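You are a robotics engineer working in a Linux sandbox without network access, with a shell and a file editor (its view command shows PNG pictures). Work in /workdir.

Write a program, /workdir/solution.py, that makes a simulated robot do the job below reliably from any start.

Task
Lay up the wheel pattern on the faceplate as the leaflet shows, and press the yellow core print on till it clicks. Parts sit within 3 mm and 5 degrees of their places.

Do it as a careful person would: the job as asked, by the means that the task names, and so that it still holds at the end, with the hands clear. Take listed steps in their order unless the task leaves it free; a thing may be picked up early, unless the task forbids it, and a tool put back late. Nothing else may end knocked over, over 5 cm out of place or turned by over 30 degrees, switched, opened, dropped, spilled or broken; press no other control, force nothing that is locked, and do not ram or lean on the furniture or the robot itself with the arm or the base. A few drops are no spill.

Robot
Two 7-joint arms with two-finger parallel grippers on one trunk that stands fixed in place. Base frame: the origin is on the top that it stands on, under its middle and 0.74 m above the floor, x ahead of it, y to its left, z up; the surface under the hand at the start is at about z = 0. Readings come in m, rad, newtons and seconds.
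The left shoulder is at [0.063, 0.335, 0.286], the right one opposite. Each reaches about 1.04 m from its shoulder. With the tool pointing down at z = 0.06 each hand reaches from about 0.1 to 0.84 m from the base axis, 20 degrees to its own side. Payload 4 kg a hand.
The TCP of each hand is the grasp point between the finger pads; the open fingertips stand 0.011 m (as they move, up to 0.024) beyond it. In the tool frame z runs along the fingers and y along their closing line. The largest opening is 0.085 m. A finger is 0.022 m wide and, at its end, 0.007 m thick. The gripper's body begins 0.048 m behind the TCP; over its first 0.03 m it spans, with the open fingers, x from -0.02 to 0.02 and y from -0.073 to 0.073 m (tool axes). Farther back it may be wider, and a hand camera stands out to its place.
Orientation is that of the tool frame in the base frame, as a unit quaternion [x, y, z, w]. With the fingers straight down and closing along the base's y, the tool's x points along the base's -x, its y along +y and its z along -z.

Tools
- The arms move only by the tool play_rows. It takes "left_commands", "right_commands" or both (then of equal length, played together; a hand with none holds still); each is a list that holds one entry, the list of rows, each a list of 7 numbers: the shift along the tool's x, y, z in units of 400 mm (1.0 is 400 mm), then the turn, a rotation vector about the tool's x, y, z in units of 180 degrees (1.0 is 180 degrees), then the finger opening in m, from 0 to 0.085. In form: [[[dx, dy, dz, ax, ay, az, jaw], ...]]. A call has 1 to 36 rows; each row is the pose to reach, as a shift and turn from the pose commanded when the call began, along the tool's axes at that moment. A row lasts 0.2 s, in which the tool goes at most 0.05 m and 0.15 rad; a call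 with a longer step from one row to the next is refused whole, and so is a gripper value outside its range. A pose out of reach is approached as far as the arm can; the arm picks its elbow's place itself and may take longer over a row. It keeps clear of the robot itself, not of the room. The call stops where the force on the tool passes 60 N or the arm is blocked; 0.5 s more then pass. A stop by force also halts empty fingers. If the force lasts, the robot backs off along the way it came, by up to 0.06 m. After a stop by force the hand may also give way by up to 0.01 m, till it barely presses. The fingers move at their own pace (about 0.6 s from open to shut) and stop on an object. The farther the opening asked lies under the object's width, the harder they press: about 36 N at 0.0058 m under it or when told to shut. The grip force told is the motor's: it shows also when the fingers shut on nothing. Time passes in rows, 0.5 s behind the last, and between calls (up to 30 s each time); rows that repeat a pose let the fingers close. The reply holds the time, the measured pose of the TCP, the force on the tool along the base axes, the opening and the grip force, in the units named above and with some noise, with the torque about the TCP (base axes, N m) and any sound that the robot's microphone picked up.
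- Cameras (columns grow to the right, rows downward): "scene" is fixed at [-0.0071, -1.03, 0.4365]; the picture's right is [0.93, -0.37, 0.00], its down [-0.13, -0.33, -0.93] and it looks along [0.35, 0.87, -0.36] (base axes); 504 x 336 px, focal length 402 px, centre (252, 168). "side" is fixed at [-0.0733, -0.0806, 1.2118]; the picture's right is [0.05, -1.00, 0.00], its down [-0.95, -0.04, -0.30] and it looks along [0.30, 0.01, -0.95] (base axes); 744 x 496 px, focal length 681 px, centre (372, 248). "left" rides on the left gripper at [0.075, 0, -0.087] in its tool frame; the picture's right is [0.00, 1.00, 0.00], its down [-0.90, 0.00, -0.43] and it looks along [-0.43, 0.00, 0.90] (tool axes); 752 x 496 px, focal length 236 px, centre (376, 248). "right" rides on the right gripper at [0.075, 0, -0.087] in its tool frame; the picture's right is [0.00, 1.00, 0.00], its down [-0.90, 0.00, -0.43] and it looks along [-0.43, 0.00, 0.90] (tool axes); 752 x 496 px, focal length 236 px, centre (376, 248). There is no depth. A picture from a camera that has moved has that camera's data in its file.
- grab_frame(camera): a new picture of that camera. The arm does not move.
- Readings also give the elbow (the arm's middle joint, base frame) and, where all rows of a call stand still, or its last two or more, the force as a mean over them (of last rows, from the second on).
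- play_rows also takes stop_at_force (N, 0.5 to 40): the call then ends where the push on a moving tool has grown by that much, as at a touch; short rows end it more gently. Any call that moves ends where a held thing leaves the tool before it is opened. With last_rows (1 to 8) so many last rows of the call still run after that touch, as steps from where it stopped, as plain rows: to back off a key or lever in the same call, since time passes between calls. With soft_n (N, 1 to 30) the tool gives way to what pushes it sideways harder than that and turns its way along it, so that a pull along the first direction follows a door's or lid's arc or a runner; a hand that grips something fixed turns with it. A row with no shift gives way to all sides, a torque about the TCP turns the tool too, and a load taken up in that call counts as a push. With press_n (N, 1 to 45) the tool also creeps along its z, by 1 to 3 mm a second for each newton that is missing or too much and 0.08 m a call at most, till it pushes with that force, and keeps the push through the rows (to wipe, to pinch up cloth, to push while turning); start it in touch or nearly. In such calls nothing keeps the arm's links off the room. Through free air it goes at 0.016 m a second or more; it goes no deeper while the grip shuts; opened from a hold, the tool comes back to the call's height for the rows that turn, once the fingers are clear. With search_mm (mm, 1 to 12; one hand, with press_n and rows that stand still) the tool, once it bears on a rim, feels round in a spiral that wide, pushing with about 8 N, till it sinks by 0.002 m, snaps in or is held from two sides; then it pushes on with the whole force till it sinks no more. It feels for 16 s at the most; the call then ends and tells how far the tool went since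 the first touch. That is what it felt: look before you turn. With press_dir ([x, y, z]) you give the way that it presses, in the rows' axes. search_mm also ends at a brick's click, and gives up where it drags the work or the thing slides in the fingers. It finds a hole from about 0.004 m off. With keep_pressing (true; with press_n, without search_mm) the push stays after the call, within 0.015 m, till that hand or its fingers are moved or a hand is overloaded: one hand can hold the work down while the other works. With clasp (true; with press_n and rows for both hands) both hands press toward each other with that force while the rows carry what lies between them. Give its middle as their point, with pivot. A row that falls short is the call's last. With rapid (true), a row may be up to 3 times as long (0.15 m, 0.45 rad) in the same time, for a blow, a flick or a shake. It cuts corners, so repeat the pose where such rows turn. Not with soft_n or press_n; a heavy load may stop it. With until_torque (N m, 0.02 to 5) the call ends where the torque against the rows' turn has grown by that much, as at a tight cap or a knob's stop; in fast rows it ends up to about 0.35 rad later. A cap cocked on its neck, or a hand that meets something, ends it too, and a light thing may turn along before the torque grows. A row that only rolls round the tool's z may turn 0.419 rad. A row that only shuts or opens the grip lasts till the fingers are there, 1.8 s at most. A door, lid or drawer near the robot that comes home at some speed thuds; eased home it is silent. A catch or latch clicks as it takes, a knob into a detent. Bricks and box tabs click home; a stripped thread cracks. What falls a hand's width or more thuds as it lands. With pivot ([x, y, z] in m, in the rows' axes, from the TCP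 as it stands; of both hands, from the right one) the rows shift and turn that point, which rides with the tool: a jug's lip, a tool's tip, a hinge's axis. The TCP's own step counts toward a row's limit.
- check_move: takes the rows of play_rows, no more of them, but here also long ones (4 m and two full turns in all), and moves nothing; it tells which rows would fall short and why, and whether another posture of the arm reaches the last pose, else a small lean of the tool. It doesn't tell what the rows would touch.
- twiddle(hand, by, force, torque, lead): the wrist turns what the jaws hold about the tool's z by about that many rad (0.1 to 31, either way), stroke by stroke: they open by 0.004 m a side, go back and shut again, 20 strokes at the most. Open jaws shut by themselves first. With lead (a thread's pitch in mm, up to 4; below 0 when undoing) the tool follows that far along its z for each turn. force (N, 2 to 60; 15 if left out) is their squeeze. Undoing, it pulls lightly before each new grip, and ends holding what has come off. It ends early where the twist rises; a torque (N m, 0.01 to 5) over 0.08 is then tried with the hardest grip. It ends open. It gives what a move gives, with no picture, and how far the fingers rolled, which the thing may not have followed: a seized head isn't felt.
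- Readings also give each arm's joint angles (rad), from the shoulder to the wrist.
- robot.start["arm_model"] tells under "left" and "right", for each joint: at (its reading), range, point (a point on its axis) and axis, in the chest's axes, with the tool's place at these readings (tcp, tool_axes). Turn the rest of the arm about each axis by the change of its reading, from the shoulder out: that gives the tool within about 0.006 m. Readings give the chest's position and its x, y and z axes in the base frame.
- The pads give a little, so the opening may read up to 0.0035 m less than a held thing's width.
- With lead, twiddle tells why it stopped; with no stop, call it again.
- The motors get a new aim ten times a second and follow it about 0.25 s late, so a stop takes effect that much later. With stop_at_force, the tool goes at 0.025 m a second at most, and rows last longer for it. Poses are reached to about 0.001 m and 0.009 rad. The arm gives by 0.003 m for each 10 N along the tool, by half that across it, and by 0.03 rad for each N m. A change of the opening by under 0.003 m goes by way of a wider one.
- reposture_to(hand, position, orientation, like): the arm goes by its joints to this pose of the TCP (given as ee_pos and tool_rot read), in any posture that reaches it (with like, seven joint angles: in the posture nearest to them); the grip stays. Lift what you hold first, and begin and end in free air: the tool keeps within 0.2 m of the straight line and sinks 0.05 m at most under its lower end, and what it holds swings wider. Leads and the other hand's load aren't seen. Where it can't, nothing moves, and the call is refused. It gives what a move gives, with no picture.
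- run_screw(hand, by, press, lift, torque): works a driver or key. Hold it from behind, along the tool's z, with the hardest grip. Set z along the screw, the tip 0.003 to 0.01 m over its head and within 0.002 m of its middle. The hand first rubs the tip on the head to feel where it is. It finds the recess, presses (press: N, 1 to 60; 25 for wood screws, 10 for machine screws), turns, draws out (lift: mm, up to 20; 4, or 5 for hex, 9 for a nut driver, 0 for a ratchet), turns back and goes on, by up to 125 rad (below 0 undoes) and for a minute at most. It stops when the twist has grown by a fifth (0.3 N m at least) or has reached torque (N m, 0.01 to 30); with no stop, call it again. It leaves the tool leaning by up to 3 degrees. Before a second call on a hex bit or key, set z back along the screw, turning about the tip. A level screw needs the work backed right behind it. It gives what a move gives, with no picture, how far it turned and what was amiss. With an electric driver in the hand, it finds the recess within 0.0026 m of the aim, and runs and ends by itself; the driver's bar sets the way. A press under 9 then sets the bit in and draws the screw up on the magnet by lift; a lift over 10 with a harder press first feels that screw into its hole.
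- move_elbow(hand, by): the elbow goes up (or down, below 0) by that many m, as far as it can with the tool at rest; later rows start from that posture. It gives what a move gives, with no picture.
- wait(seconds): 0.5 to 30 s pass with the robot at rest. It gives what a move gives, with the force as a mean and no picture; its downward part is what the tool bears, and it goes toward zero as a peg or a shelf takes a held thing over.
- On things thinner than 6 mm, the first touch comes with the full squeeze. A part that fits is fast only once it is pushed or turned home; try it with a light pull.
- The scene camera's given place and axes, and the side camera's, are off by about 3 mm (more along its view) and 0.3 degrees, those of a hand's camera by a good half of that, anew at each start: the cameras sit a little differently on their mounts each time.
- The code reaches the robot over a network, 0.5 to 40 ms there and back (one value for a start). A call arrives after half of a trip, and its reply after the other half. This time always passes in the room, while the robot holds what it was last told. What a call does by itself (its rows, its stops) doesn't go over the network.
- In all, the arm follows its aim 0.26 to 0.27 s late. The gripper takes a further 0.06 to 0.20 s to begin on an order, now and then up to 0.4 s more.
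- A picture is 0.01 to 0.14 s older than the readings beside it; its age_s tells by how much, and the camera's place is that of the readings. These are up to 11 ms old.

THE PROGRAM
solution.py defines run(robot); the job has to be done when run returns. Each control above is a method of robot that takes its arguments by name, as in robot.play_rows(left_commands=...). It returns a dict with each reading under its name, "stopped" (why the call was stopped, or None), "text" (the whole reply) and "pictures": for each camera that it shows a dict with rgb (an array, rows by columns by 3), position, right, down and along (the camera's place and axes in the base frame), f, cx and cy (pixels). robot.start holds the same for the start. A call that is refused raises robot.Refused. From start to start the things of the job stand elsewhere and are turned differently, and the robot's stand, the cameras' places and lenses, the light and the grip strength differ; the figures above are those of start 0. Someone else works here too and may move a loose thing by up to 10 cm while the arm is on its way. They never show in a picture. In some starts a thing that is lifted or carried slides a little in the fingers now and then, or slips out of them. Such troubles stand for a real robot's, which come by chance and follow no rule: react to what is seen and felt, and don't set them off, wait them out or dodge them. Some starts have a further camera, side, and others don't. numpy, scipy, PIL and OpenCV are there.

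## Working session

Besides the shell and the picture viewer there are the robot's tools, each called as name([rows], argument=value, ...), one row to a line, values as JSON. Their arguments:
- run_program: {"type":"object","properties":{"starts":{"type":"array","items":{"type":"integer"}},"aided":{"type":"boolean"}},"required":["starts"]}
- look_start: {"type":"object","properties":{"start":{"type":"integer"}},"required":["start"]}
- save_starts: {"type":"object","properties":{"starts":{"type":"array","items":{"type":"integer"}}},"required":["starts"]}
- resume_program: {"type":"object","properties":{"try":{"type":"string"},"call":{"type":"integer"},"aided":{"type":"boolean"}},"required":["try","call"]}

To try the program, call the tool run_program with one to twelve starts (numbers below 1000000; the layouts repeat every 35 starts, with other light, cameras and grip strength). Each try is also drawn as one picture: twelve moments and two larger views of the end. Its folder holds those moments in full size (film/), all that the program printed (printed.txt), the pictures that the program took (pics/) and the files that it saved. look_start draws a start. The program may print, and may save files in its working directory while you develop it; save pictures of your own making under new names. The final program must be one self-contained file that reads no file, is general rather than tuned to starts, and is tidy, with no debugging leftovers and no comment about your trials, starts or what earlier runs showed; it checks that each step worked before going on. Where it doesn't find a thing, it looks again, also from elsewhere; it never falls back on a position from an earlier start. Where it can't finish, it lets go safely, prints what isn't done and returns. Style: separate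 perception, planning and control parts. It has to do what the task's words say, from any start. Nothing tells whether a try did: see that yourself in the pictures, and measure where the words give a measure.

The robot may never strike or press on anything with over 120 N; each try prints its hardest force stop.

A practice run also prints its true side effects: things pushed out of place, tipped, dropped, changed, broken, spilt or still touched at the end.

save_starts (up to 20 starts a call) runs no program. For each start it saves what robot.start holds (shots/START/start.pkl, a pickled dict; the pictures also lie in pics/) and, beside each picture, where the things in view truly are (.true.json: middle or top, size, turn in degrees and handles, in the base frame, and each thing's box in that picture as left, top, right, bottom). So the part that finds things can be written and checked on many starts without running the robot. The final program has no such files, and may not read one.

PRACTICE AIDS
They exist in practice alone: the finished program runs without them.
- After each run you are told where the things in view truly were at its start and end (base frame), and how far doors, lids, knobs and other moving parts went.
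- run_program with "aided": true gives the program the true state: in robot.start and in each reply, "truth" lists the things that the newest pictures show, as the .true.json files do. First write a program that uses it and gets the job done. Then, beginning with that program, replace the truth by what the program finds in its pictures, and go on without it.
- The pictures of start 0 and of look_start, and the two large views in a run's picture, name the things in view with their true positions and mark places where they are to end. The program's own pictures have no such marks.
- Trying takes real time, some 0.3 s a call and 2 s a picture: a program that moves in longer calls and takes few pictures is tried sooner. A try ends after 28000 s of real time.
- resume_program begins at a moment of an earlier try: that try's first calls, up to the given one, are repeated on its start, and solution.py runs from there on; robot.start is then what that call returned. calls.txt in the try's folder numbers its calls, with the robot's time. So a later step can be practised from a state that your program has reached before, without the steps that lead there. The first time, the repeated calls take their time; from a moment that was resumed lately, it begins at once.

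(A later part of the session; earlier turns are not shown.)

run_program(starts=[46,47,48,49,50,51,52,53,54,55,56,57], aided=true)

```text
start 46: the program ran to its end; ended at 614 s after 340 calls; force stops 0; side effects: none; picture: runs/017_start46/film.png
truly, at the start (base frame, m): notched pine segment middle [0.305, 0.451, 0.012], turned 89.0 degrees; mahogany segment middle [0.105, -0.156, 0.012], turned -170.0 degrees; notched pine segment middle [0.24, 0.144, 0.012], turned 158.0 degrees; mahogany segment middle [0.249, -0.188, 0.012], turned -13.0 degrees; notched pine segment middle [0.356, 0.227, 0.012], turned 3.0 degrees; mahogany segment middle [0.485, -0.207, 0.012], turned 8.0 degrees; notched pine segment middle [0.464, 0.148, 0.012], turned -9.0 degrees; mahogany segment middle [0.398, -0.445, 0.012], turned -15.0 degrees; spoke cross middle [0.517, 0.349, 0.006], turned -118.0 degrees; low hub middle [0.514, -0.457, 0.006], turned 69.0 degrees; tall hub middle [0.364, -0.229, 0.012], turned 166.0 degrees; core print middle [0.275, -0.336, 0.014], turned -140.0 degrees; leaflet middle [0.638, -0.006, 0.133], turned -90.0 degrees
truly, at the end (base frame, m): notched pine segment middle [0.349, -0.077, 0.04], turned -90.0 degrees; mahogany segment middle [0.296, 0.054, 0.064], turned 135.0 degrees; notched pine segment middle [0.274, 0.001, 0.04], turned -180.0 degrees; mahogany segment middle [0.405, 0.054, 0.064], turned 45.0 degrees; notched pine segment middle [0.351, 0.076, 0.04], turned 90.0 degrees; mahogany segment middle [0.296, -0.055, 0.064], turned -135.0 degrees; notched pine segment middle [0.426, -0.001, 0.04], turned 0.0 degrees; mahogany segment middle [0.405, -0.054, 0.064], turned -45.0 degrees; spoke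 cross middle [0.35, 0.0, 0.046], turned 179.0 degrees; low hub middle [0.351, 0.0, 0.034], turned 68.0 degrees; tall hub middle [0.35, -0.001, 0.064], turned 166.0 degrees; core print middle [0.35, 0.0, 0.09], turned -125.0 degrees

start 47: the program ran to its end; ended at 639 s after 335 calls; force stops 0; side effects: none; picture: runs/017_start47/film.png
truly, at the start (base frame, m): notched pine segment middle [0.119, 0.18, 0.012], turned 139.0 degrees; mahogany segment middle [0.091, -0.167, 0.012], turned 29.0 degrees; notched pine segment middle [0.255, 0.388, 0.012], turned 1.0 degrees; mahogany segment middle [0.237, -0.041, 0.012], turned -6.0 degrees; notched pine segment middle [0.334, 0.413, 0.012], turned -3.0 degrees; mahogany segment middle [0.419, 0.014, 0.012], turned 15.0 degrees; notched pine segment middle [0.426, 0.361, 0.012], turned -2.0 degrees; mahogany segment middle [0.5, -0.188, 0.012], turned 112.0 degrees; spoke cross middle [0.337, 0.657, 0.006], turned -153.0 degrees; low hub middle [0.32, -0.117, 0.006], turned -172.0 degrees; tall hub middle [0.219, -0.254, 0.012], turned 76.0 degrees; core print middle [0.303, -0.275, 0.014], turned -88.0 degrees; leaflet middle [0.605, 0.135, 0.133], turned -89.0 degrees
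truly, at the end (base frame, m): notched pine segment middle [0.223, 0.151, 0.04], turned -180.0 degrees; mahogany segment middle [0.246, 0.204, 0.064], turned 135.0 degrees; notched pine segment middle [0.3, 0.227, 0.04], turned 90.0 degrees; mahogany segment middle [0.354, 0.204, 0.064], turned 45.0 degrees; notched pine segment middle [0.3, 0.074, 0.04], turned -90.0 degrees; mahogany segment middle [0.355, 0.096, 0.064], turned -45.0 degrees; notched pine segment middle [0.376, 0.15, 0.04], turned 0.0 degrees; mahogany segment middle [0.246, 0.096, 0.064], turned -134.0 degrees; spoke cross middle [0.3, 0.15, 0.046], turned 180.0 degrees; low hub middle [0.3, 0.15, 0.034], turned -171.0 degrees; tall hub middle [0.3, 0.15, 0.064], turned 69.0 degrees; core print middle [0.3, 0.15, 0.09], turned -87.0 degrees

start 48: the program ran to its end; ended at 602 s after 328 calls; force stops 0; side effects: none; picture: runs/017_start48/film.png
truly, at the start (base frame, m): notched pine segment middle [0.151, 0.583, 0.012], turned 20.0 degrees; mahogany segment middle [0.267, -0.069, 0.012], turned 171.0 degrees; notched pine segment middle [0.228, 0.354, 0.012], turned -154.0 degrees; mahogany segment middle [0.253, -0.288, 0.012], turned -88.0 degrees; notched pine segment middle [0.339, 0.472, 0.012], turned 9.0 degrees; mahogany segment middle [0.412, -0.082, 0.012], turned 86.0 degrees; notched pine segment middle [0.472, 0.342, 0.012], turned 11.0 degrees; mahogany segment middle [0.51, 0.059, 0.012], turned 9.0 degrees; spoke cross middle [0.499, 0.573, 0.006], turned 172.0 degrees; low hub middle [0.428, -0.27, 0.006], turned -133.0 degrees; tall hub middle [0.595, -0.103, 0.012], turned 155.0 degrees; core print middle [0.609, -0.215, 0.014], turned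 -61.0 degrees; leaflet middle [0.663, 0.195, 0.133], turned -91.0 degrees
truly, at the end (base frame, m): notched pine segment middle [0.351, 0.277, 0.04], turned 90.0 degrees; mahogany segment middle [0.296, 0.145, 0.064], turned -135.0 degrees; notched pine segment middle [0.273, 0.2, 0.04], turned -180.0 degrees; mahogany segment middle [0.296, 0.255, 0.064], turned 135.0 degrees; notched pine segment middle [0.35, 0.123, 0.04], turned -90.0 degrees; mahogany segment middle [0.404, 0.254, 0.064], turned 44.0 degrees; notched pine segment middle [0.427, 0.2, 0.04], turned 0.0 degrees; mahogany segment middle [0.404, 0.145, 0.064], turned -45.0 degrees; spoke cross middle [0.35, 0.199, 0.046], turned 180.0 degrees; low hub middle [0.35, 0.2, 0.034], turned -133.0 degrees; tall hub middle [0.35, 0.199, 0.064], turned 155.0 degrees; core print middle [0.35, 0.2, 0.09], turned -67.0 degrees

start 49: the program ran to its end; ended at 602 s after 328 calls; force stops 0; side effects: none; picture: runs/017_start49/film.png
truly, at the start (base frame, m): notched pine segment middle [0.11, -0.106, 0.012], turned 157.0 degrees; mahogany segment middle [0.208, -0.434, 0.012], turned -82.0 degrees; notched pine segment middle [0.329, -0.06, 0.012], turned 2.0 degrees; mahogany segment middle [0.332, -0.5, 0.012], turned 2.0 degrees; notched pine segment middle [0.407, -0.072, 0.012], turned 1.0 degrees; mahogany segment middle [0.407, -0.528, 0.012], turned 1.0 degrees; notched pine segment middle [0.491, -0.084, 0.012], turned -2.0 degrees; mahogany segment middle [0.505, -0.491, 0.012], turned 20.0 degrees; spoke cross middle [0.208, 0.145, 0.006], turned 136.0 degrees; low hub middle [0.449, -0.784, 0.006], turned -144.0 degrees; tall hub middle [0.584, -0.762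, 0.012], turned -165.0 degrees; core print middle [0.217, -0.665, 0.014], turned 78.0 degrees; leaflet middle [0.638, -0.175, 0.133], turned -88.0 degrees
truly, at the end (base frame, m): notched pine segment middle [0.274, -0.3, 0.04], turned 180.0 degrees; mahogany segment middle [0.296, -0.355, 0.064], turned -135.0 degrees; notched pine segment middle [0.426, -0.3, 0.04], turned 0.0 degrees; mahogany segment middle [0.404, -0.354, 0.064], turned -45.0 degrees; notched pine segment middle [0.35, -0.377, 0.04], turned -90.0 degrees; mahogany segment middle [0.404, -0.246, 0.064], turned 45.0 degrees; notched pine segment middle [0.351, -0.224, 0.04], turned 90.0 degrees; mahogany segment middle [0.295, -0.246, 0.064], turned 135.0 degrees; spoke cross middle [0.35, -0.301, 0.046], turned 90.0 degrees; low hub middle [0.35, -0.301, 0.034], turned -144.0 degrees; tall hub middle [0.35, -0.301, 0.064], turned -164.0 degrees; core print middle [0.35, -0.3, 0.09], turned 77.0 degrees; oval core middle [0.26, 0.95, 0.025], turned -90.0 degrees

start 50: the program ran to its end; ended at 616 s after 348 calls; force stops 0; side effects: none; picture: runs/017_start50/film.png
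truly, at the start (base frame, m): notched pine segment middle [0.121, 0.158, 0.012], turned 40.0 degrees; mahogany segment middle [0.158, -0.032, 0.012], turned 157.0 degrees; notched pine segment middle [0.25, 0.369, 0.012], turned 54.0 degrees; mahogany segment middle [0.206, -0.314, 0.012], turned -154.0 degrees; notched pine segment middle [0.377, 0.344, 0.012], turned 3.0 degrees; mahogany segment middle [0.368, -0.237, 0.012], turned -92.0 degrees; notched pine segment middle [0.477, 0.306, 0.012], turned 0.0 degrees; mahogany segment middle [0.588, -0.189, 0.012], turned -74.0 degrees; spoke cross middle [0.351, 0.623, 0.006], turned -121.0 degrees; low hub middle [0.401, -0.358, 0.006], turned -5.0 degrees; tall hub middle [0.297, -0.05, 0.012], turned -175.0 degrees; core print middle [0.474, 0.04, 0.014], turned -160.0 degrees; leaflet middle [0.639, 0.091, 0.133], turned -91.0 degrees; mahogany plank middle [0.7, -0.412, 0.039], turned -92.0 degrees; mahogany plank middle [0.7, -0.42, 0.013], turned -87.0 degrees
truly, at the end (base frame, m): notched pine segment middle [0.35, 0.023, 0.04], turned -90.0 degrees; mahogany segment middle [0.405, 0.154, 0.064], turned 45.0 degrees; notched pine segment middle [0.273, 0.1, 0.04], turned 180.0 degrees; mahogany segment middle [0.295, 0.154, 0.064], turned 135.0 degrees; notched pine segment middle [0.427, 0.099, 0.04], turned 0.0 degrees; mahogany segment middle [0.405, 0.046, 0.064], turned -45.0 degrees; notched pine segment middle [0.35, 0.177, 0.04], turned 90.0 degrees; mahogany segment middle [0.296, 0.045, 0.064], turned -135.0 degrees; spoke cross middle [0.35, 0.1, 0.046], turned -180.0 degrees; low hub middle [0.351, 0.1, 0.034], turned -5.0 degrees; tall hub middle [0.35, 0.1, 0.064], turned -177.0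 degrees; core print middle [0.35, 0.1, 0.09], turned -161.0 degrees

start 51: the program ran to its end; ended at 668 s after 359 calls; force stops 0; side effects: none; picture: runs/017_start51/film.png
truly, at the start (base frame, m): notched pine segment middle [0.183, 0.196, 0.012], turned -23.0 degrees; mahogany segment middle [0.206, -0.158, 0.012], turned -48.0 degrees; notched pine segment middle [0.3, 0.342, 0.012], turned -10.0 degrees; mahogany segment middle [0.331, -0.168, 0.012], turned 2.0 degrees; notched pine segment middle [0.387, 0.356, 0.012], turned -3.0 degrees; mahogany segment middle [0.434, -0.129, 0.012], turned 6.0 degrees; notched pine segment middle [0.474, 0.289, 0.012], turned 6.0 degrees; mahogany segment middle [0.547, -0.292, 0.012], turned 170.0 degrees; spoke cross middle [0.371, 0.578, 0.006], turned -129.0 degrees; low hub middle [0.51, -0.172, 0.006], turned 81.0 degrees; tall hub middle [0.45, -0.275, 0.012], turned 32.0 degrees; core print middle [0.349, -0.4, 0.014], turned -33.0 degrees; leaflet middle [0.662, 0.081, 0.133], turned -90.0 degrees
truly, at the end (base frame, m): notched pine segment middle [0.349, 0.023, 0.04], turned -90.0 degrees; mahogany segment middle [0.404, 0.046, 0.064], turned -45.0 degrees; notched pine segment middle [0.273, 0.1, 0.04], turned 180.0 degrees; mahogany segment middle [0.404, 0.155, 0.064], turned 45.0 degrees; notched pine segment middle [0.427, 0.1, 0.04], turned 0.0 degrees; mahogany segment middle [0.296, 0.155, 0.064], turned 135.0 degrees; notched pine segment middle [0.35, 0.177, 0.04], turned 90.0 degrees; mahogany segment middle [0.296, 0.046, 0.064], turned -135.0 degrees; spoke cross middle [0.349, 0.1, 0.046], turned 180.0 degrees; low hub middle [0.35, 0.101, 0.034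], turned 86.0 degrees; tall hub middle [0.35, 0.099, 0.064], turned 35.0 degrees; core print middle [0.35, 0.1, 0.09], turned -25.0 degrees

start 52: the program ran to its end; ended at 647 s after 348 calls; force stops 0; side effects: none; picture: runs/017_start52/film.png
truly, at the start (base frame, m): notched pine segment middle [0.154, 0.146, 0.012], turned 2.0 degrees; mahogany segment middle [0.178, -0.295, 0.012], turned 3.0 degrees; notched pine segment middle [0.265, 0.163, 0.012], turned 10.0 degrees; mahogany segment middle [0.294, -0.259, 0.012], turned 0.0 degrees; notched pine segment middle [0.402, 0.218, 0.012], turned 3.0 degrees; mahogany segment middle [0.401, -0.235, 0.012], turned 16.0 degrees; notched pine segment middle [0.483, 0.228, 0.012], turned -1.0 degrees; mahogany segment middle [0.545, -0.299, 0.012], turned -25.0 degrees; spoke cross middle [0.284, 0.417, 0.006], turned -167.0 degrees; low hub middle [0.469, -0.074, 0.006], turned 79.0 degrees; tall hub middle [0.126, -0.14, 0.012], turned -146.0 degrees; core print middle [0.399, -0.372, 0.014], turned 40.0 degrees; leaflet middle [0.645, 0.028, 0.133], turned -85.0 degrees
truly, at the end (base frame, m): notched pine segment middle [0.35, -0.076, 0.04], turned -90.0 degrees; mahogany segment middle [0.295, -0.054, 0.064], turned -135.0 degrees; notched pine segment middle [0.427, 0.0, 0.04], turned 0.0 degrees; mahogany segment middle [0.404, 0.054, 0.064], turned 45.0 degrees; notched pine segment middle [0.35, 0.077, 0.04], turned 90.0 degrees; mahogany segment middle [0.295, 0.054, 0.064], turned 135.0 degrees; notched pine segment middle [0.274, 0.0, 0.04], turned 180.0 degrees; mahogany segment middle [0.404, -0.055, 0.064], turned -45.0 degrees; spoke cross middle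 [0.35, 0.0, 0.046], turned 180.0 degrees; low hub middle [0.35, 0.0, 0.034], turned 78.0 degrees; tall hub middle [0.35, -0.001, 0.064], turned -147.0 degrees; core print middle [0.35, 0.0, 0.09], turned 49.0 degrees

start 53: the program ran to its end; ended at 590 s after 342 calls; force stops 0; side effects: none; picture: runs/017_start53/film.png
truly, at the start (base frame, m): notched pine segment middle [0.209, 0.544, 0.012], turned 15.0 degrees; mahogany segment middle [0.188, 0.075, 0.012], turned 91.0 degrees; notched pine segment middle [0.183, 0.253, 0.012], turned 178.0 degrees; mahogany segment middle [0.31, -0.065, 0.012], turned -6.0 degrees; notched pine segment middle [0.385, 0.404, 0.012], turned -16.0 degrees; mahogany segment middle [0.391, 0.002, 0.012], turned -1.0 degrees; notched pine segment middle [0.483, 0.428, 0.012], turned -1.0 degrees; mahogany segment middle [0.506, -0.056, 0.012], turned 0.0 degrees; spoke cross middle [0.398, 0.674, 0.006], turned 134.0 degrees; low hub middle [0.097, -0.184, 0.006], turned -56.0 degrees; tall hub middle [0.513, -0.184, 0.012], turned -20.0 degrees; core print middle [0.413, -0.164, 0.014], turned -51.0 degrees; leaflet middle [0.629, 0.263, 0.133], turned -89.0 degrees
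truly, at the end (base frame, m): notched pine segment middle [0.427, 0.2, 0.04], turned 0.0 degrees; mahogany segment middle [0.296, 0.146, 0.064], turned -135.0 degrees; notched pine segment middle [0.273, 0.2, 0.04], turned 180.0 degrees; mahogany segment middle [0.404, 0.146, 0.064], turned -45.0 degrees; notched pine segment middle [0.35, 0.123, 0.04], turned -90.0 degrees; mahogany segment middle [0.405, 0.254, 0.064], turned 45.0 degrees; notched pine segment middle [0.35, 0.277, 0.04], turned 90.0 degrees; mahogany segment middle [0.296, 0.254, 0.064], turned 135.0 degrees; spoke cross middle [0.35, 0.2, 0.046], turned 90.0 degrees; low hub middle [0.35, 0.199, 0.034], turned -67.0 degrees; tall hub middle [0.35, 0.199, 0.064], turned -21.0 degrees; core print middle [0.35, 0.2, 0.09], turned -52.0 degrees

start 54: the program ran to its end; ended at 602 s after 331 calls; force stops 0; side effects: none; picture: runs/017_start54/film.png
truly, at the start (base frame, m): notched pine segment middle [0.137, 0.097, 0.012], turned -104.0 degrees; mahogany segment middle [0.12, -0.129, 0.012], turned -176.0 degrees; notched pine segment middle [0.26, 0.287, 0.012], turned 105.0 degrees; mahogany segment middle [0.34, -0.252, 0.012], turned 9.0 degrees; notched pine segment middle [0.405, 0.23, 0.012], turned 0.0 degrees; mahogany segment middle [0.338, -0.388, 0.012], turned -98.0 degrees; notched pine segment middle [0.64, 0.293, 0.012], turned -63.0 degrees; mahogany segment middle [0.449, -0.256, 0.012], turned -176.0 degrees; spoke cross middle [0.335, 0.505, 0.006], turned -129.0 degrees; low hub middle [0.222, -0.157, 0.006], turned -88.0 degrees; tall hub middle [0.577, -0.406, 0.012], turned 53.0 degrees; core print middle [0.581, -0.279, 0.014], turned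 141.0 degrees; leaflet middle [0.605, -0.026, 0.133], turned -91.0 degrees; mahogany plank middle [0.7, -0.512, 0.039], turned -92.0 degrees
truly, at the end (base frame, m): notched pine segment middle [0.35, -0.077, 0.04], turned -90.0 degrees; mahogany segment middle [0.296, 0.054, 0.064], turned 135.0 degrees; notched pine segment middle [0.426, -0.001, 0.04], turned 0.0 degrees; mahogany segment middle [0.403, 0.054, 0.064], turned 45.0 degrees; notched pine segment middle [0.35, 0.077, 0.04], turned 90.0 degrees; mahogany segment middle [0.405, -0.054, 0.064], turned -45.0 degrees; notched pine segment middle [0.273, 0.0, 0.04], turned 180.0 degrees; mahogany segment middle [0.295, -0.054, 0.064], turned -135.0 degrees; spoke cross middle [0.35, 0.0, 0.046], turned 180.0 degrees; low hub middle [0.349, 0.0, 0.034], turned -97.0 degrees; tall hub middle [0.351, 0.0, 0.064], turned 52.0 degrees; core print middle [0.35, 0.0, 0.09], turned -159.0 degrees

start 55: the program ran to its end; ended at 613 s after 337 calls; force stops 0; side effects: none; picture: runs/017_start55/film.png
truly, at the start (base frame, m): notched pine segment middle [0.188, 0.199, 0.012], turned -100.0 degrees; mahogany segment middle [0.259, -0.168, 0.012], turned 93.0 degrees; notched pine segment middle [0.327, 0.322, 0.012], turned 1.0 degrees; mahogany segment middle [0.209, -0.019, 0.012], turned 20.0 degrees; notched pine segment middle [0.403, 0.336, 0.012], turned 1.0 degrees; mahogany segment middle [0.388, -0.118, 0.012], turned 9.0 degrees; notched pine segment middle [0.494, 0.314, 0.012], turned -5.0 degrees; mahogany segment middle [0.491, -0.103, 0.012], turned 4.0 degrees; spoke cross middle [0.309, 0.593, 0.006], turned 145.0 degrees; low hub middle [0.294,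 -0.244, 0.006], turned -115.0 degrees; tall hub middle [0.425, -0.302, 0.012], turned 101.0 degrees; core print middle [0.704, -0.145, 0.014], turned 151.0 degrees; leaflet middle [0.651, 0.144, 0.133], turned -87.0 degrees
truly, at the end (base frame, m): notched pine segment middle [0.273, 0.1, 0.04], turned -180.0 degrees; mahogany segment middle [0.295, 0.154, 0.064], turned 135.0 degrees; notched pine segment middle [0.351, 0.176, 0.04], turned 90.0 degrees; mahogany segment middle [0.296, 0.046, 0.064], turned -135.0 degrees; notched pine segment middle [0.427, 0.1, 0.04], turned 0.0 degrees; mahogany segment middle [0.405, 0.154, 0.064], turned 45.0 degrees; notched pine segment middle [0.35, 0.023, 0.04], turned -90.0 degrees; mahogany segment middle [0.404, 0.045, 0.064], turned -45.0 degrees; spoke cross middle [0.35, 0.099, 0.046], turned 90.0 degrees; low hub middle [0.35, 0.099, 0.034], turned -115.0 degrees; tall hub middle [0.349, 0.1, 0.064], turned 101.0 degrees; core print middle [0.35, 0.1, 0.09], turned 151.0 degrees

start 56: the program ran to its end; ended at 612 s after 331 calls; force stops 0; side effects: none; picture: runs/017_start56/film.png
truly, at the start (base frame, m): notched pine segment middle [0.205, 0.364, 0.012], turned -156.0 degrees; mahogany segment middle [0.102, -0.026, 0.012], turned 173.0 degrees; notched pine segment middle [0.159, 0.123, 0.012], turned 70.0 degrees; mahogany segment middle [0.371, -0.121, 0.012], turned -35.0 degrees; notched pine segment middle [0.327, 0.313, 0.012], turned 13.0 degrees; mahogany segment middle [0.378, -0.325, 0.012], turned 100.0 degrees; notched pine segment middle [0.434, 0.304, 0.012], turned 10.0 degrees; mahogany segment middle [0.56, -0.226, 0.012], turned 104.0 degrees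; spoke cross middle [0.433, 0.566, 0.006], turned 17.0 degrees; low hub middle [0.479, -0.457, 0.006], turned 7.0 degrees; tall hub middle [0.245, -0.236, 0.012], turned 144.0 degrees; core print middle [0.477, -0.073, 0.014], turned 14.0 degrees; leaflet middle [0.646, 0.068, 0.133], turned -94.0 degrees
truly, at the end (base frame, m): notched pine segment middle [0.273, 0.05, 0.04], turned -180.0 degrees; mahogany segment middle [0.404, 0.104, 0.064], turned 46.0 degrees; notched pine segment middle [0.35, -0.027, 0.04], turned -90.0 degrees; mahogany segment middle [0.404, -0.005, 0.064], turned -45.0 degrees; notched pine segment middle [0.426, 0.049, 0.04], turned 0.0 degrees; mahogany segment middle [0.296, 0.104, 0.064], turned 135.0 degrees; notched pine segment middle [0.351, 0.126, 0.04], turned 90.0 degrees; mahogany segment middle [0.295, -0.004, 0.064], turned -135.0 degrees; spoke cross middle [0.35, 0.049, 0.046], turned 0.0 degrees; low hub middle [0.35, 0.049, 0.034], turned 9.0 degrees; tall hub middle [0.349, 0.05, 0.064], turned 143.0 degrees; core print middle [0.35, 0.05, 0.09], turned 15.0 degrees

start 57: the program ran to its end; ended at 739 s after 393 calls; force stops 0; side effects: none; picture: runs/017_start57/film.png
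truly, at the start (base frame, m): notched pine segment middle [0.172, 0.111, 0.012], turned -60.0 degrees; mahogany segment middle [0.151, -0.034, 0.012], turned 110.0 degrees; notched pine segment middle [0.256, 0.274, 0.012], turned -23.0 degrees; mahogany segment middle [0.179, -0.184, 0.012], turned -168.0 degrees; notched pine segment middle [0.379, 0.245, 0.012], turned -3.0 degrees; mahogany segment middle [0.317, -0.141, 0.012], turned 137.0 degrees; notched pine segment middle [0.462, 0.229, 0.012], turned -179.0 degrees; mahogany segment middle [0.542, -0.325, 0.012], turned -166.0 degrees; spoke cross middle [0.506, 0.475, 0.006], turned 45.0 degrees; low hub middle [0.403, -0.299, 0.006], turned -159.0 degrees; tall hub middle [0.372, -0.39, 0.012], turned -36.0 degrees; core print middle [0.489, -0.074, 0.014], turned -141.0 degrees; leaflet middle [0.663, 0.009, 0.133], turned -90.0 degrees
truly, at the end (base frame, m): notched pine segment middle [0.35, 0.127, 0.04], turned 90.0 degrees; mahogany segment middle [0.405, 0.104, 0.064], turned 45.0 degrees; notched pine segment middle [0.35, -0.027, 0.04], turned -90.0 degrees; mahogany segment middle [0.405, -0.004, 0.064], turned -45.0 degrees; notched pine segment middle [0.427, 0.051, 0.04], turned 0.0 degrees; mahogany segment middle [0.296, 0.105, 0.064], turned 135.0 degrees; notched pine segment middle [0.273, 0.05, 0.04], turned -180.0 degrees; mahogany segment middle [0.295, -0.004, 0.064], turned -135.0 degrees; spoke cross middle [0.35, 0.05, 0.046], turned 0.0 degrees; low hub middle [0.35, 0.049, 0.034], turned -148.0 degrees; tall hub middle [0.35, 0.05, 0.064], turned -21.0 degrees; core print middle [0.35, 0.05, 0.09], turned -132.0 degrees
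```

```bash
cd /workdir; python dev/events.py 017 | cut -c1-220 | head -90
```

```text
== 017_start46 calls 340 t 614.0 searches 0 
   42 low hub pick_up [1.0s] False
== 017_start47 calls 335 t 639.1 searches 4 
   57 low hub thread [0.1s] (True, 'height', 1.2, 'off', ([-0.8, -2.2,  1.2,  3.9, -2.5, -0.1]))
== 017_start48 calls 328 t 601.9 searches 1 
   260 mahogany find_held_part [0.1s] [-1.  -0.5  4.1  0.7  0.3 -0.2]
   272 mahogany search [0.4s] ('tall hub', 'tall 0.595,-0.104,-0')
== 017_start49 calls 328 t 601.9 searches 2 
== 017_start50 calls 348 t 615.6 searches 0 
   49 low hub 49 play r 25  t 111.7 [0.4342, -0.0608, 0.0855] w 0.033 F [0.2, 0.6, 0.3] stopped in row 15 : the held thing left the tool; the commanded pose is now the measured one
   56 low hub pick_up [0.8s] False
   143 pine seg find_held_part [0.5s] [ 1.3  0.4  4.6  0.1 -0.5 -2.6]
   267 mahogany find_held_part [0.1s] [ 0.2  0.7  4.9 -0.3 -0.4 -0.5]
   313 tall hub find_held_part [0.0s] [ 0.8  0.2  4.1  0.1 -0.  -0. ]
== 017_start51 calls 359 t 668.4 searches 1 
   42 low hub pick_up [3.0s] False
   242 mahogany pick_up [0.5s] False
   309 tall hub find_held_part [0.1s] [ 1.9  0.2  6.7 -0.5  0.4  0. ]
   338 core pri thread [0.1s] (True, 'height', -6.5, 'off', ([ 0.5,  0.3, -6.5, -0. , -0.2,  0. ]))
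   343 core pri 343 play r 4  t 642.0 [0.3503, 0.0998, 0.1003] w 0.0303 F [0.1, 1.1, 0.9]  {'heard': 'pop'}
   351 core pri 351 play r 6 {'press_n': 30} t 652.8 [0.3504, 0.0996, 0.1282] w 0.0 F [-4.8, -7.6, 30.9]  {'heard': 'snap'}
   354 core pri 354 play r 4  t 657.1 [0.3498, 0.0987, 0.1285] w 0.0016 F [-0.6, -0.7, 0.2] stopped in row 4 : the held thing left the tool; the commanded pose is now the measured one
   356 core pri tamp [0.1s] ('clicked', True)
== 017_start52 calls 348 t 646.6 searches 0 
   45 low hub pick_up [0.5s] False
   51 low hub search [6.4s] ('low hub', 'low  0.468,-0.074,-0')
   64 low hub find_held_part [0.3s] [ 0.7 -0.2  7.8  0.4 -0.4  0. ]
   158 pine seg find_held_part [1.6s] [-2.4 -0.   7.3  0.   0.2  3.6]
   332 core pri find_held_part [1.1s] [ 3.7 -0.1 12.8  0.2  0.5 -0. ]
== 017_start53 calls 342 t 589.8 searches 0 
   44 low hub pick_up [2.2s] False
   53 low hub pick_up [1.1s] False
== 017_start54 calls 331 t 602.1 searches 0 
   68 pine seg pick_up [1.4s] False
== 017_start55 calls 337 t 612.6 searches 1 
   44 low hub pick_up [1.6s] False
   239 mahogany pick_up [0.5s] False
   278 mahogany find_held_part [0.2s] [-0.5  0.6  7.   0.3 -0.8 -0.2]
== 017_start56 calls 331 t 612.0 searches 0 
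   279 mahogany search [0.6s] ('tall hub', 'tall 0.246,-0.237,-0')
== 017_start57 calls 393 t 739.1 searches 0 
   73 pine seg 73 play l 5  t 161.8 [0.4495, 0.2292, 0.0785] w 0.0265 F [0.5, 0.3, 0.2] stopped in row 5 : the held thing left the tool; the commanded pose is now the measured one
   86 pine seg find_stray_part [7.5s] (([0.465, 0.236]), 3, ('pine 0.459,0.230,-171', 'support', 0.98))
   86 pine seg search [9.8s] ('pine segment', 'pine 0.171,0.110,-60; pine 0.378,0.245,-2; pine 0.254,0.273,-23; pine 0.459,0.230,-171')
   189 spoke cr pick_up [0.7s] False
   201 spoke cr find_stray_part [9.1s] (([0.51 , 0.482]), 3, ('spok 0.505,0.475,46', 'support', 0.94))
   201 spoke cr search [10.8s] ('spoke cross', 'spok 0.505,0.476,45')
   366 tall hub find_stray_part [42.9s] (([ 0.492, -0.066]), 3, ('core 0.488,-0.074,10', 'support', 0.88))
   366 tall hub search [44.4s] ('core print', 'core 0.488,-0.074,10')
```

```bash
cd /workdir; ls; ls dev dev/src; wc -l dev/src/*.py; ls runs 2>/dev/null | tail -20
```

```text
dev
pics
runs
shots
solution.py
start0
tmp
dev:
brief.sh
build.py
cases.py
ed.py
ev2.sh
events.py
exp.py
explore_head.py
f.sh
hook.py
inject.py
lib.py
m1.py
m2.py
m3.py
m4.py
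m5.py
sheet.py
slides.py
src
t_percept.py
t_plan.py
traces.py
truth.py
util.py

dev/src:
1_base.py
2_perception.py
3_planning.py
4_control.py
5_job.py
  353 dev/src/1_base.py
  633 dev/src/2_perception.py
  345 dev/src/3_planning.py
  183 dev/src/4_control.py
  349 dev/src/5_job.py
 1863 total
015_start39
015_start40
016_start36
016_start41
016_start42
016_start43
016_start44
016_start45
017_start46
017_start47
017_start48
017_start49
017_start50
017_start51
017_start52
017_start53
017_start54
017_start55
017_start56
017_start57
```

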